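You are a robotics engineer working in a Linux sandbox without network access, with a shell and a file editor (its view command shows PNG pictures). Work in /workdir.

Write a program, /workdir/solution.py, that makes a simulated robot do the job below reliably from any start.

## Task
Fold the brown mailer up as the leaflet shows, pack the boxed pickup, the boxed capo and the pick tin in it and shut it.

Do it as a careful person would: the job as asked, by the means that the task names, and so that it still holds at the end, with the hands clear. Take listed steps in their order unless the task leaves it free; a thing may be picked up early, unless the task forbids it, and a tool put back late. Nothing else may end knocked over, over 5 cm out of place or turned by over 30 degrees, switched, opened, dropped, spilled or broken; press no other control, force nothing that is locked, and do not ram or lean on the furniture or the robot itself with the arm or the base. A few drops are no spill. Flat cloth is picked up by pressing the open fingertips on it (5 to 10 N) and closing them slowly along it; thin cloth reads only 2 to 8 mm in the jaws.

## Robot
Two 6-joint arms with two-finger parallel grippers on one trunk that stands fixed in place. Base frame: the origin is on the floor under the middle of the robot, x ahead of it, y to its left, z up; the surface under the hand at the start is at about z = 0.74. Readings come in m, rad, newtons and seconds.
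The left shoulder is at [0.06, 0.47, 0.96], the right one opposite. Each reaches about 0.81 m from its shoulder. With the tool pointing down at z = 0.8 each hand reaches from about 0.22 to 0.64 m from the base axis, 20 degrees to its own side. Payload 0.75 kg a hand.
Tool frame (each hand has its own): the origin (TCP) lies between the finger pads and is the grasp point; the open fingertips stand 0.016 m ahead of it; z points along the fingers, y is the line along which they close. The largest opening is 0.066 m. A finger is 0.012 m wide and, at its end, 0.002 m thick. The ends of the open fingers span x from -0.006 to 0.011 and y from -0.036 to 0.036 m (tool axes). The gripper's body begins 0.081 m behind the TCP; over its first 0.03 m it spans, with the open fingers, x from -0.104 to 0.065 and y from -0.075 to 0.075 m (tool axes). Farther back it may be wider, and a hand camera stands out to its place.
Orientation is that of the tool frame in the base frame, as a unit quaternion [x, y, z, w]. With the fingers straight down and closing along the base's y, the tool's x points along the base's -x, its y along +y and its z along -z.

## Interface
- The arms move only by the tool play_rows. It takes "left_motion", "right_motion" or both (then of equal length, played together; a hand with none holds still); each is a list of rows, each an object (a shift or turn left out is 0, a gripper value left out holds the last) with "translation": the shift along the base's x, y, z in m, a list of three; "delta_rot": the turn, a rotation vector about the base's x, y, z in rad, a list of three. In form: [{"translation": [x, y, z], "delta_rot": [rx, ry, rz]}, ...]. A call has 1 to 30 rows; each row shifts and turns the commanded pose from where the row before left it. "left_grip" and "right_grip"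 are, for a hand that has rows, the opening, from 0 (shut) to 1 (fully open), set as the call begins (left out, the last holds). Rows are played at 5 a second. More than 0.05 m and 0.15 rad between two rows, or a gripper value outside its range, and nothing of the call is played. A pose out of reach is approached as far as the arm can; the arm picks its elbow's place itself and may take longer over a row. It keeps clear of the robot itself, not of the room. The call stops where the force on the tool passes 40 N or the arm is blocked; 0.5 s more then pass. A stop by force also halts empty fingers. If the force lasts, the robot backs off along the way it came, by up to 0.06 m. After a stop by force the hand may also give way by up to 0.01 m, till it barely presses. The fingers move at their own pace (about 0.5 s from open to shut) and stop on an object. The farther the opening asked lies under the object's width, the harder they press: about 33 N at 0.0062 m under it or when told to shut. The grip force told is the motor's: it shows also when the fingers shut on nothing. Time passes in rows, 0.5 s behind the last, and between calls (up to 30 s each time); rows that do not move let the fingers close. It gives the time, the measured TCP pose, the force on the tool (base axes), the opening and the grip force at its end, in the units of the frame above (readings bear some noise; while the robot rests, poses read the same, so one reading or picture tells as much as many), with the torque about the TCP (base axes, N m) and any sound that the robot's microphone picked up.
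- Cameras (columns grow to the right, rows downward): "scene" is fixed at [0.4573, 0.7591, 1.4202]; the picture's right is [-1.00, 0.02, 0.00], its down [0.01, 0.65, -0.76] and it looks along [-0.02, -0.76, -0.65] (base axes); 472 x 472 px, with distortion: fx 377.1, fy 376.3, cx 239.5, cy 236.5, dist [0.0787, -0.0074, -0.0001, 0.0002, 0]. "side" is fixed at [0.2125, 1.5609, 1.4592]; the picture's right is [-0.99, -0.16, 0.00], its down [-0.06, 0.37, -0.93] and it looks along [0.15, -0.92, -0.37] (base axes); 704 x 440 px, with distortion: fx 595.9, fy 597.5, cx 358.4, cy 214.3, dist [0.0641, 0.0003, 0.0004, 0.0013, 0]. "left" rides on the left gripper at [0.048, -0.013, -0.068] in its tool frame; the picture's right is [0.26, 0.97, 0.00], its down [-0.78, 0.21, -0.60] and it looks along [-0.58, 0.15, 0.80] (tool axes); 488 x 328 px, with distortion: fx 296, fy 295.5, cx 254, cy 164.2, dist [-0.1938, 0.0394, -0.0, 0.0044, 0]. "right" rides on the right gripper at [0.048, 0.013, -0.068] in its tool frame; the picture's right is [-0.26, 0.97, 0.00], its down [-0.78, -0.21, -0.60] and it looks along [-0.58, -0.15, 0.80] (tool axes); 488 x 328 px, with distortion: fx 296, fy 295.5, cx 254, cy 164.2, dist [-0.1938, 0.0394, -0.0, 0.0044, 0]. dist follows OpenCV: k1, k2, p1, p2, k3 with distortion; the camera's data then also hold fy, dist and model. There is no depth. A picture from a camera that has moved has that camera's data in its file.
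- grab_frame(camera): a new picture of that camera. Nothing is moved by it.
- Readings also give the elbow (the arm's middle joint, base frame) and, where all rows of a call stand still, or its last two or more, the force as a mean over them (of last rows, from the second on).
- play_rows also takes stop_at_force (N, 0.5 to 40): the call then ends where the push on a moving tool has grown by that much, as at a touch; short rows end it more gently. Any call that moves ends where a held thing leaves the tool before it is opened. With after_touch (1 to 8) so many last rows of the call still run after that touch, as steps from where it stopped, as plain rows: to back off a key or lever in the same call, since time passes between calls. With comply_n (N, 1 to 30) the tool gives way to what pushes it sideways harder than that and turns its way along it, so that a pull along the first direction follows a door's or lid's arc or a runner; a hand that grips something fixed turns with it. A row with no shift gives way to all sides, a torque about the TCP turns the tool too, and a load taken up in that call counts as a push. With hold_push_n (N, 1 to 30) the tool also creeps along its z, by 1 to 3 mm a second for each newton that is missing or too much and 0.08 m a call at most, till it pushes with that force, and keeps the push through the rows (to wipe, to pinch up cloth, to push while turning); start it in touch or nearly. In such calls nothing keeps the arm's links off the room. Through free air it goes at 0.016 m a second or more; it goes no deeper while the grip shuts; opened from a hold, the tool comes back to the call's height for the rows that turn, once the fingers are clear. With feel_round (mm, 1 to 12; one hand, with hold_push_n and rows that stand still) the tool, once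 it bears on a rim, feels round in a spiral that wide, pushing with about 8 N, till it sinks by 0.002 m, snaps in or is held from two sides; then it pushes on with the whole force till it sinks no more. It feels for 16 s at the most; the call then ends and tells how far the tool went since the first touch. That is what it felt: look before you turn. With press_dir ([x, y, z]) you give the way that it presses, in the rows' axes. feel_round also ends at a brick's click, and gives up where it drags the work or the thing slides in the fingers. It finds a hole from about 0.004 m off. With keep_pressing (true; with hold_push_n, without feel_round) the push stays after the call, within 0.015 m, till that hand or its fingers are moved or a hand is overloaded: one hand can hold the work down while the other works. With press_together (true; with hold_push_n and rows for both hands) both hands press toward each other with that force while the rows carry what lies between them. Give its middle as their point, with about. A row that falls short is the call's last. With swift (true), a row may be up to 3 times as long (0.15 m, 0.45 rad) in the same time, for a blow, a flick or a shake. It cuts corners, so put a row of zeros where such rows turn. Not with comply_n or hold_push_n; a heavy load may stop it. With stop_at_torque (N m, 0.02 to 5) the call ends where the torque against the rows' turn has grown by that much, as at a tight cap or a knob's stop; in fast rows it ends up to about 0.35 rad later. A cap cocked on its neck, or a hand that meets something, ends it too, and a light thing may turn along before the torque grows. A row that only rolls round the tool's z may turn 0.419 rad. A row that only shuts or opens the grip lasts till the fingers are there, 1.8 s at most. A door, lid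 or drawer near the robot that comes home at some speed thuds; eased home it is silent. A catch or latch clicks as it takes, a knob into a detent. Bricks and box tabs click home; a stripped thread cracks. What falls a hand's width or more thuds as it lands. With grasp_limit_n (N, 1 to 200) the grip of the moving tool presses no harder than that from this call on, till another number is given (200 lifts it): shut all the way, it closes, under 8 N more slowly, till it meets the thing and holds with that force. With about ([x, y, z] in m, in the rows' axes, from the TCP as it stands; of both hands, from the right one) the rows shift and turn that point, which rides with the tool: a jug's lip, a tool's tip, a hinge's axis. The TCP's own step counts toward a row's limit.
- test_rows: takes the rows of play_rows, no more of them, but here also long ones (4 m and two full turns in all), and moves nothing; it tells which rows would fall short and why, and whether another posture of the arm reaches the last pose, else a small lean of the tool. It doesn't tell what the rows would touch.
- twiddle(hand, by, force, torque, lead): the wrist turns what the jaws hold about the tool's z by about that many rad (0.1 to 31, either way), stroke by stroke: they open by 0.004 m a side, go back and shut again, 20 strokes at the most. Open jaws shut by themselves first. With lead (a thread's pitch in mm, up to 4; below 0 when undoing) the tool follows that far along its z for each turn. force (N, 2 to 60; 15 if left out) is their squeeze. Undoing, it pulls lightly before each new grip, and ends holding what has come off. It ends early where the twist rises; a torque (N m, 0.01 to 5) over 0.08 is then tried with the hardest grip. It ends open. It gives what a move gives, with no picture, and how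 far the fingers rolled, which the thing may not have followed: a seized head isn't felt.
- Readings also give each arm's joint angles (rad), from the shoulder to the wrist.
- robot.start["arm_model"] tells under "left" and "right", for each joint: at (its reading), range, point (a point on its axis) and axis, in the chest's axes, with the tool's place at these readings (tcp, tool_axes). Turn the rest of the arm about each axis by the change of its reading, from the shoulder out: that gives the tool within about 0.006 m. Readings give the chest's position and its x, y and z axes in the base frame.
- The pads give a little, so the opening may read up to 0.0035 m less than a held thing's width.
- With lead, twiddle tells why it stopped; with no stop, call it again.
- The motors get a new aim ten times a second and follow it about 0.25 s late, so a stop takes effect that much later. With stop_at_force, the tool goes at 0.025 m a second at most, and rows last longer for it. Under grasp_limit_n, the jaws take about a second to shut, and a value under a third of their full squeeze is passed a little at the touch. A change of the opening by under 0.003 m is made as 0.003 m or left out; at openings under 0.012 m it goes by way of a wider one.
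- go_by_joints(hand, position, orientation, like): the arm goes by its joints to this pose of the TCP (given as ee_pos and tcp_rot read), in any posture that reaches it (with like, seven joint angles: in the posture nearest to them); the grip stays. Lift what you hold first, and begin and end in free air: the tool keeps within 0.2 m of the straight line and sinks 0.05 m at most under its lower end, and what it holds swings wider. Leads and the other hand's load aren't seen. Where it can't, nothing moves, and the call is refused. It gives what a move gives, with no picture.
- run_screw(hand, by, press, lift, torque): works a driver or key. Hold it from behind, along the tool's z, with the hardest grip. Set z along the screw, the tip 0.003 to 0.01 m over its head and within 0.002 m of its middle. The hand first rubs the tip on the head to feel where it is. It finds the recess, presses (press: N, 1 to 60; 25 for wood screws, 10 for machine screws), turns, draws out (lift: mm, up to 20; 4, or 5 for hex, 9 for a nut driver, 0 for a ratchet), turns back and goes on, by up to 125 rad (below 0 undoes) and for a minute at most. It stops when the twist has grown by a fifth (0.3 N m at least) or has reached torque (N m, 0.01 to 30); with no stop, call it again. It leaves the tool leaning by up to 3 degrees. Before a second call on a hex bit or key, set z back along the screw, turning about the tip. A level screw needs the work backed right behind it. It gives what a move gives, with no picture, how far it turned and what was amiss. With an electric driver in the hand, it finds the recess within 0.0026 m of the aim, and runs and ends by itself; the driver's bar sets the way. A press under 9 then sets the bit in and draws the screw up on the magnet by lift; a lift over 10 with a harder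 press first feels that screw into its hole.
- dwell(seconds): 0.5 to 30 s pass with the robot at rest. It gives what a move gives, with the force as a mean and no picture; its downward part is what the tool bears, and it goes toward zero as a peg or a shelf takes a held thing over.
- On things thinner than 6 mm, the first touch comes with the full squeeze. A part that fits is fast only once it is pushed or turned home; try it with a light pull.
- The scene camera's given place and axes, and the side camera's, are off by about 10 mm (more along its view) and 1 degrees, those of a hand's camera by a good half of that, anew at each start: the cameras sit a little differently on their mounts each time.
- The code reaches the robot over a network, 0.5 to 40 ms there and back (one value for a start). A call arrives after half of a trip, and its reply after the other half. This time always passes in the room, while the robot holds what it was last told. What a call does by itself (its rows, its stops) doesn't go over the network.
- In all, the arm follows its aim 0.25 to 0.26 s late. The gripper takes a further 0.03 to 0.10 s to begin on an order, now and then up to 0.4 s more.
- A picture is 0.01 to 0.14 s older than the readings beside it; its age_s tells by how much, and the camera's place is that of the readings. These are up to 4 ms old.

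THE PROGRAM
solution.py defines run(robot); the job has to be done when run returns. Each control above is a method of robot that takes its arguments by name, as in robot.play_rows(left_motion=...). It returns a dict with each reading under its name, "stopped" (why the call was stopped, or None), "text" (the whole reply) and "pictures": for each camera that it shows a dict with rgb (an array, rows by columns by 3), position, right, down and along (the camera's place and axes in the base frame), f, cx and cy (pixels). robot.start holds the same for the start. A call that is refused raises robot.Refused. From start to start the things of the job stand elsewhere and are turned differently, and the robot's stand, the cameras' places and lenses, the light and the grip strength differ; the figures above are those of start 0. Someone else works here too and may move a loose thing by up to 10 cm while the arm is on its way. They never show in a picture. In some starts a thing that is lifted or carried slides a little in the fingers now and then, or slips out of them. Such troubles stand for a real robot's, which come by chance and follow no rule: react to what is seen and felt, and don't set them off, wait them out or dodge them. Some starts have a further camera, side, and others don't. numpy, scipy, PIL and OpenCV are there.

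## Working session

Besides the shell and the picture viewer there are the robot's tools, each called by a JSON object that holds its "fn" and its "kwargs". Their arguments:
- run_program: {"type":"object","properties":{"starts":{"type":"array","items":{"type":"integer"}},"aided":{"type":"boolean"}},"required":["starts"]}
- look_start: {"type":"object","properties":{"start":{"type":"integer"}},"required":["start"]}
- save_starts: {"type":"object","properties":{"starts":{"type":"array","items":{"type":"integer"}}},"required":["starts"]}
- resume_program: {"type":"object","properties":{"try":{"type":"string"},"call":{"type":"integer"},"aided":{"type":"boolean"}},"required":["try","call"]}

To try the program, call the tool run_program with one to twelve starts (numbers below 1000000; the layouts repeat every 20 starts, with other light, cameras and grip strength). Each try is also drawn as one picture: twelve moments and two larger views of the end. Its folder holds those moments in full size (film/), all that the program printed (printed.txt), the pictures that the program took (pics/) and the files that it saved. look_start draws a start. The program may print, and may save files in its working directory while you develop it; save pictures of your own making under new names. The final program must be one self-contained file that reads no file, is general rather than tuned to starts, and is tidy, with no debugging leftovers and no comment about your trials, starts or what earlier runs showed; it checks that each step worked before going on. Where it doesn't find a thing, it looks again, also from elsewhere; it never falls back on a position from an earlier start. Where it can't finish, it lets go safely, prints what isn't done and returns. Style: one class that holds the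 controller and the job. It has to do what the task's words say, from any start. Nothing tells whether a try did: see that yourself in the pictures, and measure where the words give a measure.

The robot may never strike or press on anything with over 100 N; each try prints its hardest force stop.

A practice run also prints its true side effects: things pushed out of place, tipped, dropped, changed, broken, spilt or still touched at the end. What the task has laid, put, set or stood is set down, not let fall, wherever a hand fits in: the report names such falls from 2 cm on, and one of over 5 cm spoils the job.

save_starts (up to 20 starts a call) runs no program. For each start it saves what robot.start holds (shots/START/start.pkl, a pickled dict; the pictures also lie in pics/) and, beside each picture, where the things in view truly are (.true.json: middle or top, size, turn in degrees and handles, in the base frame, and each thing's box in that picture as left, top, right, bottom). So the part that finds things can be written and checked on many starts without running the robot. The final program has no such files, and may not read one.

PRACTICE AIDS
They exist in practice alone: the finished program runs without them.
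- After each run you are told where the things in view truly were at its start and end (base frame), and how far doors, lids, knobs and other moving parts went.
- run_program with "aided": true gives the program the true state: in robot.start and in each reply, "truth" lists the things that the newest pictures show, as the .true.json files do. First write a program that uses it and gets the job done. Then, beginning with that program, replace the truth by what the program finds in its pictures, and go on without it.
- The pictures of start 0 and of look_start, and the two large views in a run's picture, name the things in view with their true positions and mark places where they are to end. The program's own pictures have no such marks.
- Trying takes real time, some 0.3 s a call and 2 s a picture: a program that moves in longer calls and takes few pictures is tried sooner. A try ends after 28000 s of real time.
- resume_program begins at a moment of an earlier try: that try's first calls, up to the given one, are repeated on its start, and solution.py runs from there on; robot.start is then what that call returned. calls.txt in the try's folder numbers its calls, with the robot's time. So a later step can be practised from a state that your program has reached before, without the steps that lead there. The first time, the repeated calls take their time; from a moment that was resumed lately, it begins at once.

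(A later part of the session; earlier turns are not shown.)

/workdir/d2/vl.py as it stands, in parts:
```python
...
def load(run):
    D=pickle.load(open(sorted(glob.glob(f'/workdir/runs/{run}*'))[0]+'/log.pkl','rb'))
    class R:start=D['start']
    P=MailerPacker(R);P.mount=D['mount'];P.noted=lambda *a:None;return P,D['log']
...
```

```bash
cd /workdir; cat src/c_ops.py
```

```text
    # ---- holding and moving the mailer

    def touch_down(self, hand, pose, within=13):
        """Lower the hand past a pose until something holds it up; gives the pose where that is."""
        for depth in np.arange(2, within, 1.5):
            self.move(hand, shift(-depth * UP) @ pose, step=3)
            above = self.tip(hand)[2, 3] - self.goal[hand][2, 3]
            if above > 1.8:
                return shift(above * UP) @ self.goal[hand]
        raise Trouble(f'the {hand} hand touched nothing')

    def hold(self, hand, pose, force):
        """Press on the card with the shut fingertips."""
        self.travel(hand, shift(12 * UP) @ pose, grip=0)
        self.correct(hand)
        self.move(hand, self.touch_down(hand, shift(2 * UP) @ pose, 20), push=-force * UP, least=3)

    def let_go(self, hand, grip=None, back=50):
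        self.pinching.discard(hand)
        self.move(hand, push=(0, 0, 0), grip=grip, least=2)
        self.move(hand, self.goal[hand] @ shift(0, 0, -back), step=15)

    def on_panel(self, panel, grip, folds=None):
        """The pose of a hand that has this grip on a panel, with some folds changed."""
        return self.box @ panel_poses({**self.folds, **(folds or {})})[panel] @ grip

    def pinch(self, hand, pose, wide=46, back=40):
        self.travel(hand, pose @ shift(0, 0, -back), grip=wide)
        self.correct(hand)
        self.move(hand, pose, step=10)
        self.move(hand, grip=0, least=4)
        self.peek('pinch', hand)  #DEV
        if self.width(hand) < 0.8:
            raise Trouble(f'the {hand} hand missed the card')
        self.pinching.add(hand)

    def turn(self, hand, panel, fold, angle, step=7):
        """Change a fold with a hand that has pinched a panel."""
        grip = inverse(self.on_panel(panel, np.eye(4))) @ self.goal[hand]
        angles = np.linspace(self.folds[fold], angle, int(abs(angle - self.folds[fold]) / step) + 2)[1:]
        self.move(hand, *(self.on_panel(panel, grip, {fold: a}) for a in angles), turn=7.5)
        self.folds[fold] = angle

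    def slide(self, spot, pose_for):
        """Take the mailer to a spot with the hands that hold it."""
        start = spot_of(self.box)
        count = int(max(abs(spot - start) / (12, 12, 3))) + 1
        boxes = [on_table(*(start + part * (spot - start))) for part in np.arange(1, count + 1) / count]
        self.box = boxes[-1]
        self.move_hands({hand: [place(box) for box in boxes] for hand, place in pose_for.items()})

    def carry(self, hand, spot):
        grip = inverse(self.box) @ self.goal[hand]
        self.slide(spot, {hand: lambda box: box @ grip})

    def easy_pose(self, hand, point):
        """A pose at a point that leans toward the hand's shoulder as much as its reach needs."""
        x, y, _ = self.shoulder[hand] - point
        bearing = np.degrees(np.arctan2(y, x))
        return hand_pose(point, bearing, np.clip((np.hypot(x, y) - 490) / 5, 0, 48), bearing)

    def drag(self, spot):
        """Move the flat blank with the fingertips of both hands; if the right cannot reach it, of the left alone."""
        points = {'left': (-70, 0, CARD), 'right': (205, 0, CARD)}
        if self.slack('right', self.easy_pose('right', apply(self.box, points['right']))[None]) < 0.02:
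            points, spot = {'left': (0, 30, CARD)}, np.r_[spot[:2], spot_of(self.box)[2]]
        for hand, point in points.items():
            self.hold(hand, self.easy_pose(hand, apply(self.box, point)), 4)
            points[hand] = apply(inverse(self.box), self.goal[hand][:3, 3])
        self.slide(spot, {hand: lambda box, hand=hand: self.easy_pose(hand, apply(box, points[hand])) for hand in points})
        for hand in points:
            self.let_go(hand)

    # ---- folding a panel up from the table

    def close_lightly(self, hand, pose, force):
        """Make a small move while the jaws close with a light force, and wait until they are still."""
        before = self.width(hand)
        self.move(hand, pose, step=2, grip=20, squeeze=force)
        while before - self.width(hand) > 0.6:
            before = self.width(hand)
            self.wait(0.5)

    def catch_edge(self, hand, finger, length, force, spring):
        """Bend a flat panel past its springy range by the friction of one fingertip, which the jaws keep on its edge."""
        tilt = 7
        for attempt in range(5):
            outside = finger(0, length + 5, tilt, OPEN)
            self.travel(hand, shift(9 * UP) @ outside, height=15 if attempt else 90, grip=OPEN)
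            self.correct(hand)
            self.box = shift(UP * (self.touch_down(hand, outside) - outside)[2, 3]) @ self.box
            low = finger(0, length - 3, tilt, OPEN)
            for rise in np.arange(-1.5, 4.5, 0.8):
                self.close_lightly(hand, shift(rise * UP) @ low, force)
            width, lift = self.width(hand), 0
            off = self.goal[hand] @ inverse(finger(3, length, tilt, width))
            for angle in np.arange(5.5, spring + 24, 2.5):
                self.close_lightly(hand, shift(lift * UP) @ off @ finger(angle, length, tilt + max(0, angle - 20) / 3, width), force)
                lift = 0.6 * (self.goal[hand] - self.tip(hand))[2, 3] + 0.4 * lift
                self.line.append(f'{angle:.0f}:{self.now.get(self.watch, 0):.0f}/{self.width(hand):.0f}/{self.reading[hand + "_gripper_force"]:.0f}')  #DEV
                if self.width(hand) < 24:
                    break
            self.move(hand, grip=OPEN, least=2)
            self.move(hand, finger(angle, length + 10, 15, OPEN), finger(10, length + 10, 15, OPEN), step=10)
            self.peek('caught', hand)  #DEV
            if angle > spring + 14:
                return
        raise Trouble('the edge did not come up')

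    def finger_at(self, panel, along, camera):
        """A function that puts the outer finger at an angle and a radius from a flat panel's crease."""
        _, point, way, _ = PANELS[panel]
        frame = shift(*np.add(point, along), 0) @ spin(UP, np.degrees(np.arctan2(way[1], way[0])))
        self.watch = panel  #DEV

        def finger(angle, radius, tilt, width=36):
            place = spin(Y, -angle) @ shift(radius, 0, 0) @ spin(Y, angle + tilt)
            return self.box @ frame @ place @ shift(-width / 2, 0, 0) @ hand_pose((0, 0, 0), camera)

        return finger

    def push_over(self, hand, finger, length, top, tilt, lean, seconds):
        """Push a panel up from its raised edge and over to a top angle, so that it comes to rest upright."""
        self.move(hand, *(finger(angle, length, tilt) @ shift(0, 0, np.interp(angle, (8, 25, 66), (7, 13, 21)))
                          for angle in np.linspace(8, 90 - tilt, 8)), step=2.5)
        self.peek('up', hand)  #DEV
        sweep = [finger(angle, length - 21, np.interp(angle, (90, 125), (tilt, lean))) for angle in np.linspace(95 - tilt, top - 4, 10)]
        self.move(hand, *sweep, step=7)
        self.peek('top', hand)  #DEV
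        self.wait(seconds)
        self.move(hand, *sweep[::-1], shift(30 * UP) @ finger(65, length - 5, 24), step=12)
        self.peek('free', hand)  #DEV

    def fold_flat(self, hand, panel, along, length, camera, top, lean, seconds, force=3):
        finger = self.finger_at(panel, along, camera)
        tilt = 8 if 'top' in panel else 24
        if self.folds[panel] < 10:
            self.catch_edge(hand, finger, length, force, 28 if 'top' in panel else 11)
            self.move(hand, finger(5, length + 20, tilt), grip=36, step=8)
        else:
            self.travel(hand, finger(5, length + 20, tilt), grip=36)
        self.move(hand, finger(1.5, length + 5, tilt), step=4)
        self.correct(hand)
        self.push_over(hand, finger, length, top, tilt, lean, seconds)
        self.folds[panel] = 91
        if 'top' in panel:
            self.folds[panel.replace('top', 'inner')] = 12

    # ---- folding what stands

    def swing(self, hand, panel, grip, top, seconds, folds=None, rest=85):
        """Pinch a panel and fold it to a top angle, so that it comes to rest square."""
        self.pinch(hand, self.on_panel(panel, grip), wide=40)
        self.folds.update(folds or {})
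        self.turn(hand, panel, panel, top)
        self.peek('top', hand)  #DEV
        self.wait(seconds)
        self.turn(hand, panel, panel, rest)
        self.let_go(hand, 25)
        self.peek('free', hand)  #DEV

    def raise_outer(self, hand, slant=45):
        side = SIDE[hand]
        grip = grip_at(216 * side, 8, 90 + 90 * side, side) @ spin(Y, -slant)
        top, inner = self.folds[hand + ' top'], self.folds[hand + ' inner']

        def pose(outer, undo):
            return self.on_panel(hand + ' inner', grip, {hand + ' outer': outer, hand + ' top': top - undo * 0.8, hand + ' inner': inner - undo * 0.2})

        self.pinch(hand, pose(0, 0))
        self.move(hand, *(pose(73 * part, 62 * part) for part in np.linspace(0.1, 1, 10)), push=-side * self.box[:3, 0])
        self.peek('raised', hand)  #DEV
        self.wait(5)
        self.move(hand, *(pose(73 - 31 * part, 62 - 37 * part) for part in np.linspace(0.2, 1, 5)), push=(0, 0, 0))
        self.let_go(hand, 40)
        self.folds[hand + ' outer'] = 38

    def straddle(self, hand, slant, angle, tilt, radius, width):
        """Open jaws over a side wall, of which the outer finger bears on the wall."""
        side = SIDE[hand]
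        wall = self.box @ shift(0, 2.2 * slant - 64, 0) @ spin(UP, 90 - 90 * side) @ shift(103.2, 0, CARD / 2) @ spin(Y, -angle)
        touch = 69.2 if angle + tilt < 90 else radius
        return (wall @ shift(touch, 0, -CARD / 2) @ spin(Y, angle + tilt) @ shift(-width / 2, 0, radius - touch)
                @ hand_pose((0, 0, 0), -90 * side) @ spin(Y, -slant))

    def roll(self, hand, slant):
        first = self.folds[hand + ' outer']
        entry = self.straddle(hand, slant, first - 6, 55, 58, OPEN)
        self.travel(hand, entry @ shift(0, 0, -45), grip=OPEN)
        self.correct(hand)
        self.move(hand, entry, step=8)
        self.peek('straddle', hand)  #DEV
        self.move(hand, *(self.straddle(hand, slant, angle, np.interp(angle, (55, 90), (55, 42)), 55, OPEN)
                          for angle in np.linspace(first, 90, 10)), step=6, push=-2 * SIDE[hand] * self.box[:3, 0])
        self.peek('upright', hand)  #DEV
        for tilt, radius, width in ((22, 55, OPEN), (10, 55, 56), (3, 48, 48), (3, 38, 42), (3, 33, 32), (0, 31, 22)):
            self.move(hand, self.straddle(hand, slant, 90, tilt, radius, width), grip=width, step=4, turn=4)
        self.peek('rolled', hand)  #DEV
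        self.latch(hand, self.straddle(hand, slant, 90, 0, 30, 14))
        self.folds.update({hand + ' outer': 90, hand + ' top': 90, hand + ' inner': 90})

    def latch(self, hand, pose):
        """Squeeze the inner wall home in pulses, for its tabs drag on the floor; then wipe it down until they click."""
        self.clicks = 0
        rocked = spin(self.box[:3, 1], 7 * SIDE[hand], pose[:3, 3]) @ pose
        for _ in range(10):
            self.move(hand, pose, grip=0, least=3, push=(0, 0, 0))
            self.peek('shut', hand)  #DEV
            if self.width(hand) < 9.5:
                break
            if self.width(hand) > 14:
                self.move(hand, rocked, turn=3)
                self.peek('rock', hand)  #DEV
            self.move(hand, grip=0, squeeze=5, least=3)
            self.move(hand, pose, turn=3)
            self.peek('light', hand)  #DEV
        else:
            raise Trouble('the inner wall did not come home')
        self.move(hand, grip=0, squeeze=5, least=4)
        height = self.tip(hand)[2, 3]
        for force in np.arange(4, 18, 1.5):
            self.move(hand, push=-force * UP, least=2)
            self.peek(f'f{force}', hand)  #DEV
            if height - self.tip(hand)[2, 3] > (5 if self.clicks else 12):
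                break
        self.move(hand, push=(0, 0, 0), least=2)
        self.move(hand, grip=0, least=2)
        self.pinching.add(hand)
        self.peek('latched', hand)  #DEV

    def hold_wall(self, hand):
        self.pinch(hand, self.straddle(hand, 33, 90, 0, 42, 10), wide=44, back=55)

    def hold_front(self, hand, x, slant):
        bearing = 90 - 90 * SIDE[hand]
        self.pinch(hand, self.box @ hand_pose((x * SIDE[hand], -60, 50), bearing, slant, bearing), wide=30, back=32)

    # ---- packing

    def goods_grip(self, item, width):
        """A slanted grip across a thing that lies at a pose, rolled only as far as the arm's reach makes necessary."""
        grips = {(camera, roll): item @ shift(0, 0, max(7, 3 + (width / 2 + 4) * abs(cos_sin(roll)[1]))) @ spin(X, roll)
                 @ hand_pose((0, 0, 0), camera, PACK_SLANT, camera + 180) for camera in (0, 180) for roll in range(-24, 25, 6)}
        slacks = {key: self.slack('right', np.array([grip, shift(35 * UP) @ grip])) for key, grip in grips.items()}
        return grips[max(grips, key=lambda key: min(slacks[key], 0.04) + slacks[key] / 1000 - abs(key[1]) / 5000)]

    def pick(self, name, item, size):
        grip = self.goods_grip(item, size[1])
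        self.travel('right', shift(40 * UP) @ grip, grip=OPEN)
        self.correct('right')
        view = self.snap('right')
        if self.share_of(view, cv2.dilate(self.tinted(view, *GOODS[name][1]), np.ones((21, 21))),
                         apply(item, (BLOCK * size)[BLOCK[:, 2] > 0])) < 0.6:
            raise Trouble(f'the {name} is no longer there')
        rolled = abs(grip[2, 1]) > 0.15
        self.move('right', grip, step=8, grip=min(OPEN, size[1] + 12) if rolled else None)
        low = self.touch_down('right', shift(-3 * UP) @ grip, 20)
        if (low - grip)[2, 3] > 4:
            raise Trouble(f'something is in the way beside the {name}')
        self.move('right', shift((0 if rolled else 4.5) * UP) @ low)
        self.move('right', grip=0, squeeze=14, least=6)
        self.pinching.add('right')
        self.move('right', shift(25 * UP) @ grip, step=8)
        self.peek('picked', 'right')  #DEV
        self.check_held(name, size)

    def check_held(self, name, size):
        if abs(self.width('right') - size[1]) > 6:
            raise Trouble(f'the {name} is not in the hand')

    def place(self, name, size):
        x = GOODS[name][2]
        pose = self.box @ shift(x, 1, CARD + 7) @ spin(Y, -x / 7) @ hand_pose((0, 0, 0), 90, PACK_SLANT, -90)
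        self.travel('right', shift(85 * UP) @ pose, height=115)
        self.correct('right')
        self.check_held(name, size)
        self.peek('over', 'right')  #DEV
        self.move('right', shift(6 * UP) @ pose, step=10)
        self.move('right', self.touch_down('right', shift(4 * self.box[:3, 1]) @ pose))
        self.pinching.discard('right')
        self.move('right', grip=self.width('right') + 8, least=2)
        self.peek('placed', 'right')  #DEV
        self.move('right', shift(85 * UP) @ self.goal['right'], step=12)

    # ---- shutting

    def wing_pusher(self, hand, angle, slant=28):
        """Open jaws beside the standing lid, of which the front finger bears on a wing."""
        side = SIDE[hand]
        point = apply(panel_poses({**self.folds, hand + ' wing': angle})[hand + ' wing'], (140 * side, 192, -1))
        return self.box @ hand_pose(point + (0, OPEN / 2, 0), 90 - 90 * side, 90 - slant, 90 - 90 * side)

    def fold_wing(self, hand):
        """Push a wing round with one finger, then squeeze it toward the lid, so that it comes to rest just past square."""
        sweep = [self.wing_pusher(hand, angle) for angle in np.linspace(-25, 120, 14)]
        self.travel(hand, sweep[0], height=170, grip=OPEN)
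        self.correct(hand)
        self.move(hand, *sweep[1:], step=6)
        self.peek('swept', hand)  #DEV
        for width, deeper in ((44, 7), (26, 12), (14, 15)):
            self.move(hand, shift(-deeper * SIDE[hand] * self.box[:3, 0]) @ sweep[-1], grip=width, step=3)
        self.peek('top', hand)  #DEV
        self.wait(8)
        self.move(hand, *sweep[:7:-1], sweep[8] @ shift(0, 0, -45), grip=OPEN, step=8)
        self.folds[hand + ' wing'] = 95
        self.peek('free', hand)  #DEV

    def over_lid(self, point, tilt, finger, width):
        """Jaws across the lid's front crease, with the front (-1) or the rear (1) fingertip at a point."""
        return (self.box @ shift(point) @ spin(X, tilt) @ shift(0, -finger * width / 2, 0)
                @ hand_pose((0, 0, 0), 180, SHUT_SLANT, 180))

    def lid_points(self, lid, tuck):
        poses = panel_poses({**self.folds, 'lid': lid, 'tuck': tuck})
        return apply(poses['tuck'], (-15, 289, 0)), apply(poses['lid'], (-15, 211, 0))

    def shut(self, hand):
        """Bow the lid by its tuck flap, squeeze the flap in behind the front wall, and press the lid home."""
        rest = self.folds['tuck']
        self.travel(hand, self.over_lid(self.lid_points(0, rest - 20)[0], 0, -1, 62), height=250, grip=62)
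        self.correct(hand)
        for lid, tuck, width in ((0, rest, 62), (5, 82, 62), (10, 99, 56), (18, 103, 46), (30, 108, 46), (42, 111, 46), (55, 112, 46), (68, 112, 46)):
            tilt = max(0, lid + tuck / 2 - 90)
            self.move(hand, self.over_lid(self.lid_points(lid, tuck)[0], tilt, -1, width), grip=width, step=4, turn=4)
            self.folds.update(lid=lid, tuck=tuck)
            self.peek(f'{lid},{tuck},{width:.0f}', hand)  #DEV
        for lid, tilt in ((70, 12), (80, 8), (91, 5)):
            self.move(hand, self.over_lid(self.lid_points(lid, 90)[1], tilt, 1, OPEN), grip=OPEN, step=4, turn=4)
            self.peek(f'{lid}', hand)  #DEV
        self.folds.update(lid=90, tuck=90)
        self.move(hand, push=-8 * UP, least=4)
        self.peek('pressed', hand)  #DEV
        self.wait(15)
        self.let_go(hand)
        self.peek('free', hand, 'side')  #DEV
```

```bash
cd /workdir; cat src/d_job.py d2/devsub.py tmp/ed.py d2/lg.py d2/sheet.py d2/vl.py
```

```text
    # ---- the job

    def lies_at(self, spot, within=(16, 16, 5)):
        return (abs(spot_of(self.box) - spot) < within).all()

    def expect(self, panel, low, high):
        if not low <= self.folds[panel] <= high:
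            raise Trouble(f'the {panel} panel stands at {self.folds[panel]:.0f} degrees')

    def hold_ear(self, grip):
        if 'left' not in self.pinching:
            self.pinch('left', self.on_panel('left back ear', grip))

    def bring(self, hand, spot):
        """Carry the mailer to a spot with the hand that pinches it, and look with the other."""
        for _ in range(3):
            if not self.lies_at(spot, (8, 8, 3)):
                self.park(OTHER[hand])
                self.carry(hand, np.array(spot))
            self.look(OTHER[hand])
            if self.lies_at(spot):
                return
        raise Trouble('the mailer does not come along')

    def bring_by_wall(self, spot):
        if 'right' not in self.pinching:
            self.hold_wall('right')
        self.bring('right', spot)

    def lay_out(self):
        """Bring the blank to where both hands reach its flaps."""
        for _ in range(6):
            if self.lies_at(FLAT_SPOT):
                return
            if self.folds['left back ear'] > 60:
                self.hold_ear(grip_at(-132, 96, -8, -1))
                self.bring('left', FLAT_SPOT)
                self.let_go('left', 30)
            else:
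                self.drag(np.array(FLAT_SPOT))
            self.park('right')
            self.look('left')
        raise Trouble('the blank does not slide')

    def survey(self):
        self.calibrate(4)
        self.lay_out()
        self.park('right')
        self.calibrate(7)

    def fold_up(self, hand, panel, holder, force, *how):
        """Fold a flap up from the table, while the other hand holds the blank down."""
        self.lay_out()
        self.park(hand)
        self.hold(OTHER[hand], self.box @ holder, 13)
        self.look(hand)
        if np.linalg.norm((self.box @ holder - self.goal[OTHER[hand]])[:2, 3]) > 14:
            raise Trouble('the blank has moved')
        self.fold_flat(hand, panel, *how, force)
        self.look(hand, panel)
        self.let_go(OTHER[hand])
        self.expect(panel, 75, 115)

    def left_back_ear(self):
        self.fold_up('left', 'left back ear', hand_pose((75, 92, CARD), 0, 30, 0), 3, (0, 92), 58.5, 90, 152, 24, 15)

    def right_back_ear(self):
        self.fold_up('right', 'right back ear', hand_pose((-45, 92, CARD), 270, 18, 240), 3, (0, 92), 58.5, -90, 156, 33, 15)

    def left_hook(self):
        self.fold_up('left', 'left top', hand_pose((60, 0, CARD), 0, 30, 0), 2, (0, 0), 74, 90, 170, 20, 5)

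    def right_hook(self):
        self.fold_up('right', 'right top', hand_pose((-40, 0, CARD), 270, 20, 150), 2, (0, 0), 74, -90, 170, 25, 5)

    def front_wall(self):
        """Bend the back crease a little and lay the back wall flat: that lifts the front for a finger to go under."""
        self.park('right')
        self.hold_ear(grip_at(-132, 96, -8, -1))
        self.turn('left', 'left back ear', 'back', 27)
        if spot_of(self.box)[2] < -70:
            self.carry('left', np.array([345, 160, -55]))
        self.bring('left', FRONT_SPOT)
        self.turn('left', 'left back ear', 'back', 0)
        self.folds.update(floor=9, back=9)
        self.look('right', 'floor')
        finger = self.finger_at('front', (40, 0), -90)
        self.travel('right', finger(5, 95, 42), grip=36)
        self.correct('right')
        self.move('right', finger(2, 85, 42), finger(2.5, 59, 42), step=5)
        self.let_go('left', 30)
        self.folds.update(floor=0, back=5)
        self.hold('left', self.box @ hand_pose((40, 30, CARD), 180, 40, 100), 9)
        self.push_over('right', finger, 69.1, 160, 42, 42, 15)
        self.folds.update({'front': 80, 'left front ear': -12, 'right front ear': -12})
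        self.let_go('left')
        self.look('right', 'front')
        self.expect('front', 65, 105)

    def right_front_ear(self):
        self.park('right')
        self.hold_ear(grip_at(-132, 96, -52, 1))
        self.turn('left', 'left back ear', 'back', 75)
        self.wait(3)
        self.turn('left', 'left back ear', 'back', 42)
        self.bring('left', RIGHT_EAR_SPOT)
        self.swing('right', 'right front ear', grip_at(139, -106, 80, 1), 152, 8, {'front': 84})
        self.look('right', 'right front ear')
        self.expect('right front ear', 70, 115)
        self.bring('left', RIGHT_WALL_SPOT)
        self.let_go('left', 30)

    def side_wall(self, hand, raise_slant, roll_slant):
        if self.folds[hand + ' outer'] < 22:
            self.raise_outer(hand, raise_slant)
        self.look(hand, hand + ' outer', hand + ' top')
        self.expect(hand + ' outer', 22, 100)
        self.roll(hand, roll_slant)

    def right_side(self):
        self.hold_ear(grip_at(-134, 96, -65, 1))
        if not self.lies_at(RIGHT_WALL_SPOT):
            self.bring('left', RIGHT_WALL_SPOT)
        self.turn('left', 'left back ear', 'back', 97)
        self.folds['back'] = 90
        self.move('left', push=-8 * UP, least=3)
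        self.look('right')
        self.side_wall('right', 45, 35)
        self.let_go('left', 30, 80)

    def left_front_ear(self):
        self.bring_by_wall(LEFT_EAR_SPOT)
        self.swing('left', 'left front ear', grip_at(-139, -106, 98, 1), 152, 8, {'front': 86})
        self.look('left', 'left front ear')
        self.expect('left front ear', 70, 115)

    def left_side(self):
        self.bring_by_wall(LEFT_WALL_SPOT)
        self.side_wall('left', 35, 27)
        for hand in HANDS:
            self.let_go(hand, 30, 70)
        self.park('left')
        self.look('right')

    def pack(self, name):
        if not self.lies_at(PACK_SPOT):
            self.bring_by_wall(PACK_SPOT)
            self.let_go('right', 30, 70)
            self.park('left')
            self.look('right')
        item, size = self.find_good(name)
        self.pick(name, item, size)
        self.place(name, size)
        place = self.box @ shift(GOODS[name][2], 0, CARD) @ spin(UP, 90)
        top = apply(place, (BLOCK * size * (0.6, 0.6, 1))[BLOCK[:, 2] > 0])
        view = self.peer(top, (200, 300))
        self.noted_good(view, name, [])  #DEV
        if self.share_of(view, cv2.dilate(self.tinted(view, *GOODS[name][1]), np.ones((15, 15))), top) < 0.5:
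            raise Trouble(f'the {name} is not in its place')

    def tuck_flap(self):
        self.look('right')
        if not self.lies_at(SHUT_SPOT):
            self.bring_by_wall(SHUT_SPOT)
            self.let_go('right', 30, 60)
        self.steady('right')
        self.swing('left', 'tuck', grip_at(-68, 288, -20, 1), 112, 5, rest=58)
        self.look('left', 'tuck')
        self.expect('tuck', 40, 100)

    def steady(self, hand):
        """Hold the mailer by its front wall, and look with the other hand."""
        if hand not in self.pinching:
            self.park(OTHER[hand])
            self.hold_front(hand, *{'left': (-5, 18), 'right': (25, 28)}[hand])
            self.move(hand, push=-5 * UP, least=2)
            self.look(OTHER[hand])

    def wing(self, hand):
        self.steady(OTHER[hand])
        self.fold_wing(hand)
        self.look(hand, hand + ' wing')
        self.let_go(OTHER[hand], 30, 32)
        self.expect(hand + ' wing', 86, 115)

    def lid(self):
        self.park('right')
        self.look('left', 'lid')
        self.shut('left')
        self.look('left', 'lid')
        self.expect('lid', 85, 100)

    def steps(self):
        return {
            'finding the blank': self.survey,
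            'folding the left back ear': self.left_back_ear,
            'folding the right back ear': self.right_back_ear,
            'creasing the left side wall': self.left_hook,
            'creasing the right side wall': self.right_hook,
            'folding the front wall': self.front_wall,
            'folding the right front ear': self.right_front_ear,
            'rolling the right side wall': self.right_side,
            'folding the left front ear': self.left_front_ear,
            'rolling the left side wall': self.left_side,
            **{f'packing the {name}': functools.partial(self.pack, name) for name in GOODS},
            'folding the tuck flap': self.tuck_flap,
            'folding the left wing': functools.partial(self.wing, 'left'),
            'folding the right wing': functools.partial(self.wing, 'right'),
            'shutting the lid': self.lid}

    def clear_hands(self):
        """Let go of everything and take both hands out of the way."""
        for hand in HANDS:
            if self.goal[hand][2, 3] < TABLE + 260:
                self.let_go(hand, min(self.width(hand) + 24, OPEN), 40)
        for hand in HANDS:
            self.park(hand)


import glob, pickle, sys, traceback
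np.set_printoptions(precision=1, suppress=True, linewidth=200)
SHORT = {'front wall': 'front', 'back wall': 'back', 'lid': 'lid', 'tuck flap': 'tuck'}
for _s in HANDS:
    SHORT.update({f'{_s} {a}': f'{_s} {b}' for a, b in (('front ear', 'front ear'), ('back ear', 'back ear'), ('lid wing', 'wing'),
                  ('outer wall', 'outer'), ('wall top', 'top'), ('inner wall', 'inner'))})
def brief(n): return ''.join(w[0] for w in n.split()).upper() if ' ' in n else n[0].upper()
class Dev(MailerPacker):
    def begin(s):
        s.log = []; s.n = 0; s.truth = {}; s.now = {}; s.line = []; s.take(s.robot.start)
    def take(s, r):
        for t in r.get('truth') or []:
            s.truth[t['name']] = t
            if 'now' in t and t['name'][13:] in SHORT: s.now[SHORT[t['name'][13:]]] = t['now']
    def call(s, control, **k):
        r = super().call(control, **k); s.n += 1; s.take(r)
        e = {a: b for a, b in r.items() if a not in ('pictures', 'text')}
        e.update(control=control, goal=dict(s.goal), box=s.box, folds=dict(s.folds), n=s.n, errors=dict(s.errors), where=[f.name for f in traceback.extract_stack()[:-1] if 'solution' in f.filename][1:])
        if control == 'grab_frame': e['pic'] = (k['camera'], r['pictures'][k['camera']])
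        for w in ('click', 'thud', 'crack'):
            if w in r.get('text', ''): print('SOUND', s.n, [l for l in r['text'].split('\n') if w in l][0][-90:])
        s.log.append(e); return r
    gauge = np.eye(4)
    def true_box(s, g=1):
        m = s.truth.get('brown mailer')
        if not m: return s.box
        return (s.gauge if g else np.eye(4)) @ on_table(m['centre'][0] * 1000, m['centre'][1] * 1000, m['yaw'])
    def trace(s, hand):
        p = apply(inverse(s.box), s.tip(hand)[:3, 3]); s.line.append(f'{p[2]:.1f}/{s.width(hand):.0f}')
    def peek(s, tag, *cams):
        if s.line: print('   ', ' '.join(s.line[i] for i in range(len(s.line)) if i % 3 == 0 or i == len(s.line) - 1)); s.line = []
        old = getattr(s, 'old', {})
        for c in cams:
            s.call('grab_frame', camera=c); s.log[-1]['tag'] = tag
        m = s.truth.get('brown mailer', {'tilt': 0}); d = spot_of(inverse(s.box) @ s.true_box())
        t = ' '.join(f'{brief(k)}={v:.0f}' for k, v in s.now.items() if abs(v - old.get(k, 0)) > 1.5)
        s.old = dict(s.now)
        h = ''.join(f" w{s.width(c):.1f} e{(s.box[:3,:3].T @ (s.tip(c) - s.goal[c])[:3, 3]).round()}" for c in cams if c in HANDS)
        print(f"{s.n} {tag}: box{d.round()}{' tilt%d' % m['tilt'] if m['tilt'] else ''} {t}{h}")
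    def locate(s, tag='at', *cams):
        s.peek(tag, *(cams or ['scene'])); s.box = s.true_box(); s.folds.update(s.now)
    def true_spot(s): return spot_of(s.true_box()) if 'brown mailer' in s.truth else np.zeros(3)
    def noted(s, views, found, unsure=()):
        v = views[-1]; st = found[0] if found else s.belief()
        s.log[-1].setdefault('noted', []).append(dict(belief=s.belief(), state={k: x for k, x in st.items() if isinstance(k, str)}, shake=st.get(v['key']), ok=bool(found), n=len(views), unsure=unsure, arm=v['arm'].astype(np.float32), now=dict(s.now), true=s.true_spot()))
        if not found: print(s.n, 'LOST', v['hand'], len(views), s.true_spot() - st['spot']); return
        a = s.agreement([v], st); d = found[1]
        print(f"{s.n} look {v['hand'][0]}{len(views)} {len(a)}:{a.mean():.2f} e{st['spot'] - s.true_spot()} d{d['spot'].max():.1f}", ' '.join(f"{brief(p)}={st[p][0]:.0f}({s.now.get(p, 0):.0f})~{d[p][0]:.0f}" for p in PANELS if p in d and (p in unsure or abs(st[p][0] - s.now.get(p, 0)) > 6)))
    def noted_good(s, view, name, found):
        t = s.truth.get(name); s.log[-1]['good'] = name, found
        if t and found:
            off, pose, size = min(found, key=lambda one: one[0]); e = spot_of(inverse(s.gauge) @ pose) - (t['centre'][0] * 1000, t['centre'][1] * 1000, t['yaw']); e[2] = (e[2] + 90) % 180 - 90
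            print(s.n, 'good', name, len(found), f'off {off:.1f} z {pose[2, 3]:.0f}', size, 'e', e)
        elif t: print(s.n, 'no fit', name, 'in box', spot_of(inverse(s.true_box(0)) @ on_table(t['centre'][0] * 1000, t['centre'][1] * 1000, t['yaw'])), t['centre'][2], t['tilt'])
    def calibrated(s, views, fingers, state, doubt, shakes):
        k = np.r_[[57.3] * 6, 1, 1, 1, [57.3] * 3]
        s.gauge = on_table(*state['spot']) @ inverse(s.true_box(0))
        print('CAL', state['spot'] - spot_of(s.true_box(0)), 'shakes', np.round(shakes).astype(int), 'agree', min(s.agreement([v], state).mean() for v in views).round(2), [f'{len(a)}:{a.mean():.2f}' for v in fingers for a in [s.agreement([v], state)]])
        for v in fingers: print('   ', v['hand'], state[v['hand']] * k)
    def check(s, name):
        s.wait(.5)
        pickle.dump({k: v for k, v in s.__dict__.items() if k not in ('robot', 'log')}, open(f'ck_{name}.pkl', 'wb'))
        print('CHECK', name, s.n, f"t={s.reading['clock']:.0f}", spot_of(s.box).round(), ' '.join(f'{brief(k)}={v:.0f}' for k, v in s.now.items() if abs(v) > 1.5))
def run(robot):
    global print
    out = open('out.txt', 'w'); say = print; print = functools.partial(say, file=out, flush=True)
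    d = Dev.__new__(Dev); todo = None; ck = RESUME and pickle.load(open(glob.glob(f'/workdir/runs/{RESUME[0]}*/ck_{RESUME[1]}.pkl')[0], 'rb'))
    if ck:
        d.__dict__.update(ck); d.robot = robot; d.log = []; robot.start = dict(robot.start, pictures=d.start0['pictures'])
    else:
        d.__init__(robot); d.begin(); d.start0 = robot.start
        for h in HANDS: d.go_home(h)
    done = ''
    try:
        for i, (what, step) in enumerate(d.steps().items()):
            if (ck and i <= RESUME[1]) or i > UNTIL: continue
            for attempt in range(TRIES):
                try:
                    if attempt: d.clear_hands(); d.look('left' if i < 10 else 'right')
                    step(); break
                except Trouble as e:
                    for p in (print, say): p('TROUBLE', i, d.n, e, [f.name for f in traceback.extract_tb(e.__traceback__)][1:4])
                    d.peek('trouble', 'scene', 'left', 'right')
            else: return
            d.check(i); done = what
    finally:
        say('last done:', done)
        pickle.dump(dict(log=d.log, mount=d.mount, start=d.start0), open('log.pkl', 'wb'))
RESUME = None; UNTIL = 99; TRIES = 2
def sub(f,a,b,n=1):
    s=open(f).read();assert a in s,(f,a);open(f,'w').write(s.replace(a,b) if n==0 else s.replace(a,b,n))
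def between(f,a,b,new):
    s=open(f).read();i=s.index(a);j=s.index(b,i) if b else len(s);open(f,'w').write(s[:i]+new+s[j:])
H,S,A,B,C,J,D='src/a_head.py','src/a2_sight.py','src/b_arm.py','src/b2_see.py','src/c_ops.py','src/d_job.py','d2/devsub.py'
import sys;sys.path.insert(0,'/workdir/d2')
from vl import *
P,L=load(sys.argv[1]);a,b=map(int,sys.argv[2:4])
for l in L:
    if a<=l['n']<=b and 'left_ee_pos' in l:
        P.reading=l;P.errors=l['errors'];o=''
        for h in (sys.argv[4:] or HANDS):o+=f" | {h[0]} {apply(inverse(l['box']),P.tip(h)[:3,3])} e{l['box'][:3,:3].T@(P.tip(h)-l['goal'][h])[:3,3]} F{np.round(l[h+'_contact_force'])} w{P.width(h):.1f}"
        print(l['n'],'/'.join(w for w in l['where'][1:] if w not in('move','move_hands','play','call'))[-28:],o,(l['stopped'] or '')[:30])
import sys,pickle,cv2,numpy as np,glob
run=sorted(glob.glob(f'/workdir/runs/{sys.argv[1]}*'))[0]
L=pickle.load(open(run+'/log.pkl','rb'))['log']
P=[(f"{l['n']} {l.get('tag','')}",)+l['pic']+(l['box'],l['n']) for l in L if 'pic' in l]
if len(sys.argv)<3:print([(p[0],p[1][:2]) for p in P]);sys.exit()
N=[int(i) for i in sys.argv[2].split(',')] if ':' not in sys.argv[2] else range(*map(int,sys.argv[2].split(':')))
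sel=[p for p in P if p[4] in N]
sys.path.insert(0,'/workdir/dev');from vis0 import proj
out=[];W,H=480,340;span=float(sys.argv[3]) if len(sys.argv)>3 else .55
for tag,c,p,box,_ in sel:
    im=p['rgb'][...,::-1]
    if c in('left','right'):im=cv2.resize(cv2.rotate(im,cv2.ROTATE_180),(W,322));im=np.vstack([im,np.zeros((H-322,W,3),np.uint8)])
    else:
        ce=box[:3,3]/1000+box[:3,1]*.03+[0,0,.06]
        u=proj(p,ce);k=W/(span*p['f']/np.linalg.norm(ce-p['position']))
        im=cv2.warpAffine(im,np.array([[k,0,W/2-k*u[0]],[0,k,H/2-k*u[1]]]),(W,H),flags=cv2.INTER_CUBIC)
    im=(255*(im/255.)**.75).astype(np.uint8);cv2.putText(im,f'{tag} {c}',(4,H-6),0,.55,(0,255,255),2);out.append(im)
n=min(3 if len(out)in(5,6,9) else 4,len(out))
while len(out)%n:out.append(out[0]*0)
cv2.imwrite('/workdir/tmp/a.png',np.vstack([np.hstack(out[i:i+n]) for i in range(0,len(out),n)]))
import sys,pickle,glob,numpy as np,time
G={};exec(''.join(open(f).read() for f in sorted(glob.glob('/workdir/src/*.py'),key=lambda f:(f.split('/')[-1][0],f.split('/')[-1][1]!='_',f))),G);globals().update(G)
np.set_printoptions(precision=1,suppress=True,linewidth=200)
def brief(n): return ''.join(w[0] for w in n.split()).upper() if ' ' in n else n[0].upper()
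def load(run):
    D=pickle.load(open(sorted(glob.glob(f'/workdir/runs/{run}*'))[0]+'/log.pkl','rb'))
    class R:start=D['start']
    P=MailerPacker(R);P.mount=D['mount'];P.noted=lambda *a:None;return P,D['log']
def restore(P,L,i):
    """view of log entry i, with P set to the moment before it"""
    l=L[i];h,p=l['pic'];P.reading=[e for e in L[:i] if 'left_ee_pos' in e][-1];P.errors=l['errors'];P.goal=l['goal'];P.box=l['box'];P.folds=dict(l['folds'])
    P.call=lambda *a,**k:{'pictures':{h:p}};v=P.snap(h);v['n']=l['n'];v['noted']=l.get('noted',[]);return v
def pics(L):return [i for i,l in enumerate(L) if 'pic' in l and l['pic'][0] in HANDS]
def at(P,L,n):return restore(P,L,[i for i in pics(L) if L[i]['n']>=n][0])
def state_of(v):
    N=v['noted'][-1];st=dict(N['state'])
    if N['shake'] is not None:st[v['key']]=N['shake']
    return st
def draw(P,v,st,txt='',k=1):
    im=cv2.resize(np.ascontiguousarray(v['rgb'][...,::-1]),None,fx=k,fy=k,interpolation=cv2.INTER_CUBIC)
    im[cv2.resize(np.isnan(v['warmth']).astype(np.uint8),None,fx=k,fy=k)>0,0]=90
    if st:
      pa,pt,px,no=P.outline(v,st);gap,seen=find_edges(v['warmth'],px,no,3)
      for u,g,s in zip(px,gap,seen):cv2.circle(im,tuple((((u+.5)*k-.5)*16).astype(int).tolist()),18,(0,255,0) if abs(g)<2.5 else (0,0,255) if s else (255,200,0),-1,cv2.LINE_AA,4)
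    im=np.ascontiguousarray(im[::-1,::-1]);cv2.putText(im,txt,(4,im.shape[0]-6),0,.5,(0,255,255),1);return im
def sheet(ims,n=3):
    while len(ims)%n:ims.append(ims[0]*0)
    cv2.imwrite('/workdir/tmp/a.png',np.vstack([np.hstack(ims[i:i+n]) for i in range(0,len(ims),n)]))
if __name__=='__main__':
    ims=[]
    for a in sys.argv[1:]:
        run,ns=a.split(':');P,L=load(run)
        for n in ns.split(','):
            v=at(P,L,int(n));ims.append(draw(P,v,state_of(v) if v['noted'] else P.belief(),f"{run} {v['n']} {v['hand']}"))
    sheet(ims,3 if len(ims)!=4 else 2)
```

```bash
cd /workdir; for r in runs/065_*; do echo $r; grep -h "CHECK\|TROUBLE" $r/out.txt | cut -c1-150; done; python3 - <<'E'
import pickle,glob
for r in sorted(glob.glob('/workdir/runs/065_*')):
    L=pickle.load(open(r+'/log.pkl','rb'))['log']
    from collections import Counter
    print(r,Counter(l['control'] for l in L))
    for l in L:
        if l.get('stopped'):print('  ',l['n'],l['where'][1:4],l['stopped'][:150])
E
```

```text
runs/065_start104
CHECK 0 178 t=295 [304. 193. -95.] 
CHECK 1 249 t=408 [304. 188. -95.] LBE=94
CHECK 2 311 t=513 [304. 190. -94.] LBE=94 RBE=92
TROUBLE 3 391 the arm was stopped: stopped in row 1 (left hand): the force on the tool passed its limit at 40 N (the readings are from after the stop)
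TROUBLE 3 519 the edge did not come up ['left_hook', 'fold_up', 'fold_flat']
runs/065_start107
CHECK 0 171 t=295 [295. 186. -91.] 
CHECK 1 230 t=386 [293. 180. -90.] LBE=92
TROUBLE 2 245 the arm was stopped: stopped in row 5 (right hand): the force on the tool passed its limit at 40 N (the readings are from after the stop
TROUBLE 2 394 the edge did not come up ['right_back_ear', 'fold_up', 'fold_flat']
runs/065_start109
TROUBLE 0 130 the blank does not slide ['survey', 'lay_out']
TROUBLE 0 274 the blank does not slide ['survey', 'lay_out']
runs/065_start133
CHECK 0 150 t=256 [298. 186. -91.] 
CHECK 1 245 t=398 [297. 177. -92.] LBE=89
CHECK 2 308 t=507 [298. 182. -90.] RBE=93 LBE=89
CHECK 3 395 t=637 [297. 185. -95.] RBE=93 LBE=89 LI=9 LT=91
CHECK 4 461 t=733 [299. 186. -95.] RT=92 RBE=93 LBE=89 LI=9 LT=91
CHECK 5 511 t=836 [363. 151.  -6.] F=79 RFE=-12 RT=92 LFE=-12 RBE=92 LBE=89 LI=9 LT=91
TROUBLE 6 549 the mailer is not to be seen ['right_front_ear', 'bring', 'look']
CHECK 6 619 t=1044 [394. 156. -54.] F=75 RFE=84 B=4 RT=90 LFE=-7 RBE=92 LBE=89 LI=8 LT=90
TROUBLE 7 652 the right outer panel stands at 20 degrees ['right_side', 'side_wall', 'expect']
TROUBLE 7 674 the left hand missed the card ['right_side', 'hold_ear', 'pinch']
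/workdir/runs/065_start104 Counter({'play_rows': 383, 'dwell': 82, 'grab_frame': 55, 'go_by_joints': 2})
   391 ['fold_up', 'fold_flat', 'catch_edge'] stopped in row 1 (left hand): the force on the tool passed its limit at 40 N (the readings are from after the stop); the commanded pose is now the mea
/workdir/runs/065_start107 Counter({'play_rows': 287, 'dwell': 60, 'grab_frame': 48, 'go_by_joints': 2})
   245 ['fold_up', 'fold_flat', 'catch_edge'] stopped in row 5 (right hand): the force on the tool passed its limit at 40 N (the readings are from after the stop); the commanded pose is now the me
/workdir/runs/065_start109 Counter({'play_rows': 211, 'grab_frame': 35, 'dwell': 29, 'go_by_joints': 2})
/workdir/runs/065_start133 Counter({'play_rows': 488, 'grab_frame': 94, 'dwell': 93, 'go_by_joints': 2})
```

```bash
cd /workdir; python3 d2/lg.py 065_start107 236 256 | cut -c1-190; python3 - <<'E'
import pickle,glob
L=pickle.load(open('/workdir/runs/065_start107/log.pkl','rb'))['log']
print([l['stopped'] for l in L if l.get('stopped')]); print([k for k in L[100]])
E
sed -n '/CHECK 1/,$p' runs/065_start107/out.txt | cut -c1-170 | head -50
```

```text
236 fold_up/hold/touch_down  | l [-42.7  94.    6.3] e[2.3 2.  3.3] F[-7.  6. 14.] w0.0 | r [459.   59.7 191.9] e[-0.7 -0.6  1.9] F[ 6.  3. -1.] w0.0 
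237 fold_up/hold  | l [-43.8  92.4   6. ] e[ 1.2  0.4 -0.3] F[ 6. -7. 14.] w0.0 | r [459.1  59.6 191.9] e[-0.7 -0.6  1.9] F[ 4.  2. -1.] w0.0 
238 fold_up/look/view/travel  | l [-44.1  91.9   6.1] e[ 0.9 -0.1 -0.3] F[ 6. -5. 15.] w0.0 | r [242.2 -13.  206.8] e[-0.9 -1.   0.8] F[ -5. -11.  -2.] w0.0 
239 fold_up/look/view/travel  | l [-44.1  91.9   6.1] e[ 0.9 -0.1 -0.3] F[ 6. -5. 15.] w0.0 | r [241.8 -12.5 206.3] e[-1.3 -0.4  0.2] F[-1. -3.  0.] w65.5 
240 fold_up/look/view/snap/wait  | l [-44.1  91.9   6.1] e[ 0.9 -0.1 -0.3] F[ 6. -5. 16.] w0.0 | r [241.8 -12.5 206.2] e[-1.3 -0.4  0.1] F[-2. -2.  1.] w65.5 
242 /fold_flat/catch_edge/travel  | l [-43.2  92.5   6. ] e[ 0.7 -0.1 -0.4] F[ 5. -4. 14.] w0.0 | r [127.8  92.2  90.5] e[-3.   0.2  0.5] F[ -8. -14.   0.] w65.5 
243 /fold_flat/catch_edge/travel  | l [-43.2  92.5   6. ] e[ 0.7 -0.1 -0.4] F[ 5. -5. 15.] w0.0 | r [130.9  92.2  12.7] e[ 0.1  0.2 -0.3] F[-11. -18.   3.] w65.5 
244 d_flat/catch_edge/touch_down  | l [-43.4  92.4   6. ] e[ 0.5 -0.2 -0.4] F[ 5. -5. 14.] w0.0 | r [130.9  92.1   6.3] e[0.1 0.1 4.3] F[-11. -16.   9.] w66.0 
245 lat/catch_edge/close_lightly  | l [-44.5  91.9   3.8] e[-0.7 -0.7 -0.2] F[-2.  3.  2.] w0.0 | r [127.8  95.5   5.6] e[5.  3.5 3.1] F[ 8. 12. -1.] w57.4 stopped in row 5 (right hand):
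249 let_go  | l [-30.7 107.3  18.4] e[13.2 14.7 14.4] F[-0. -1. -7.] w24.0 | r [127.8  95.6   5.6] e[-0.   0.1  0. ] F[ 8. 11. -1.] w57.4 
250 let_go  | l [-36.9  97.1  57.9] e[13.2 15.2 15.8] F[ 8. -6. -8.] w24.0 | r [127.8  95.5   5.5] e[-0.   0.  -0.1] F[ 6. 10. -2.] w57.4 
251 let_go  | l [-37.1  96.6  57.7] e[13.  14.7 15.7] F[ 7. -6. -7.] w24.0 | r [127.8  95.5   5.5] e[-0.   0.  -0.1] F[ 6. 10. -2.] w66.0 
252 let_go  | l [-36.9  96.3  57.8] e[13.2 14.4 15.8] F[ 5. -5. -8.] w24.0 | r [132.9  93.9  44.4] e[ 0.3 -1.7 -1. ] F[14. 22. -5.] w66.0 
253 park/travel  | l [-256.1   72.4  204.4] e[14.2 16.8 16.7] F[ 1. -0. -6.] w24.0 | r [133.1  93.9  45. ] e[ 0.5 -1.8 -0.3] F[10. 18. -5.] w66.0 
254 park/travel  | l [-255.9   72.4  205.6] e[14.4 16.9 17.9] F[-1.  0. -5.] w24.0 | r [133.1  93.9  45.2] e[ 0.5 -1.8 -0.1] F[10. 17. -4.] w66.0 
255 park/travel  | l [-255.7   72.9  206.7] e[14.6 17.3 19. ] F[ 0. -0. -5.] w24.0 | r [461.8  59.6 187.9] e[1.1 0.1 0.2] F[ 9.  6. -2.] w66.0 
256 park/travel  | l [-255.7   73.   206.8] e[14.6 17.5 19.1] F[ 0. -1. -4.] w24.0 | r [462.3  59.2 187.9] e[ 1.5 -0.3  0.2] F[ 8.  6. -2.] w66.0 
['stopped in row 5 (right hand): the force on the tool passed its limit at 40 N (the readings are from after the stop); the commanded pose is now the measured one']
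['stopped', 'clock', 'left_ee_pos', 'left_tcp_rot', 'left_contact_force', 'left_mean force', 'left_wrist_torque', 'left_gripper_width', 'left_gripper_force', 'left_joint angles', 'left_elbow', 'right_ee_pos', 'right_tcp_rot', 'right_contact_force', 'right_mean force', 'right_wrist_torque', 'right_gripper_width', 'right_gripper_force', 'right_joint angles', 'right_elbow', "right joints allow a turn about the tool's z of", 'chest position', 'chest axes', 'truth', 'control', 'goal', 'box', 'folds', 'n', 'errors', 'where']
CHECK 1 230 t=386 [293. 180. -90.] LBE=92
241 look r1 171:0.95 e[0.4 0.3 0.3] d1.4 
TROUBLE 2 245 the arm was stopped: stopped in row 5 (right hand): the force on the tool passed its limit at 40 N (the readings are from after the stop); the commanded pos
248 trouble: box[-1. -0.  1.] RBE=2 w0.0 e[-1. -1. -0.] w57.4 e[0. 0. 0.]
260 look l1 172:0.99 e[-1.5 -0.9 -0.1] d1.4 
266 pinch: box[ 2.  0. -1.] LBE=101 w3.6 e[11. 12. 14.]
273 look r1 165:0.95 e[-0.4 -0.5 -0.2] d1.2 
281 look l1 149:0.91 e[ 0.4  0.1 -0.3] d1.4 
292 look r1 118:0.97 e[-0.2 -0.7 -0.2] d1.2 
    6:0/19/0
312 caught: box[-25.  -1.   0.] LBE=91 w65.8 e[-2.  2.  3.]
    6:-0/19/0
335 caught: box[-26.  -1.   0.]  w66.0 e[-2.  4.  2.]
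    6:-0/22/0
354 caught: box[-26.  -1.   0.]  w65.8 e[-3.  4.  3.]
    6:0/21/0
374 caught: box[-26.  -1.   0.]  w66.0 e[-3.  3.  2.]
    6:1/20/0
394 caught: box[-27.  -1.   0.]  w66.0 e[-2.  4.  2.]
TROUBLE 2 394 the edge did not come up ['right_back_ear', 'fold_up', 'fold_flat']
397 trouble: box[-27.  -1.   0.]  w0.0 e[ 2. -1.  4.] w66.0 e[-2.  4.  2.]
```

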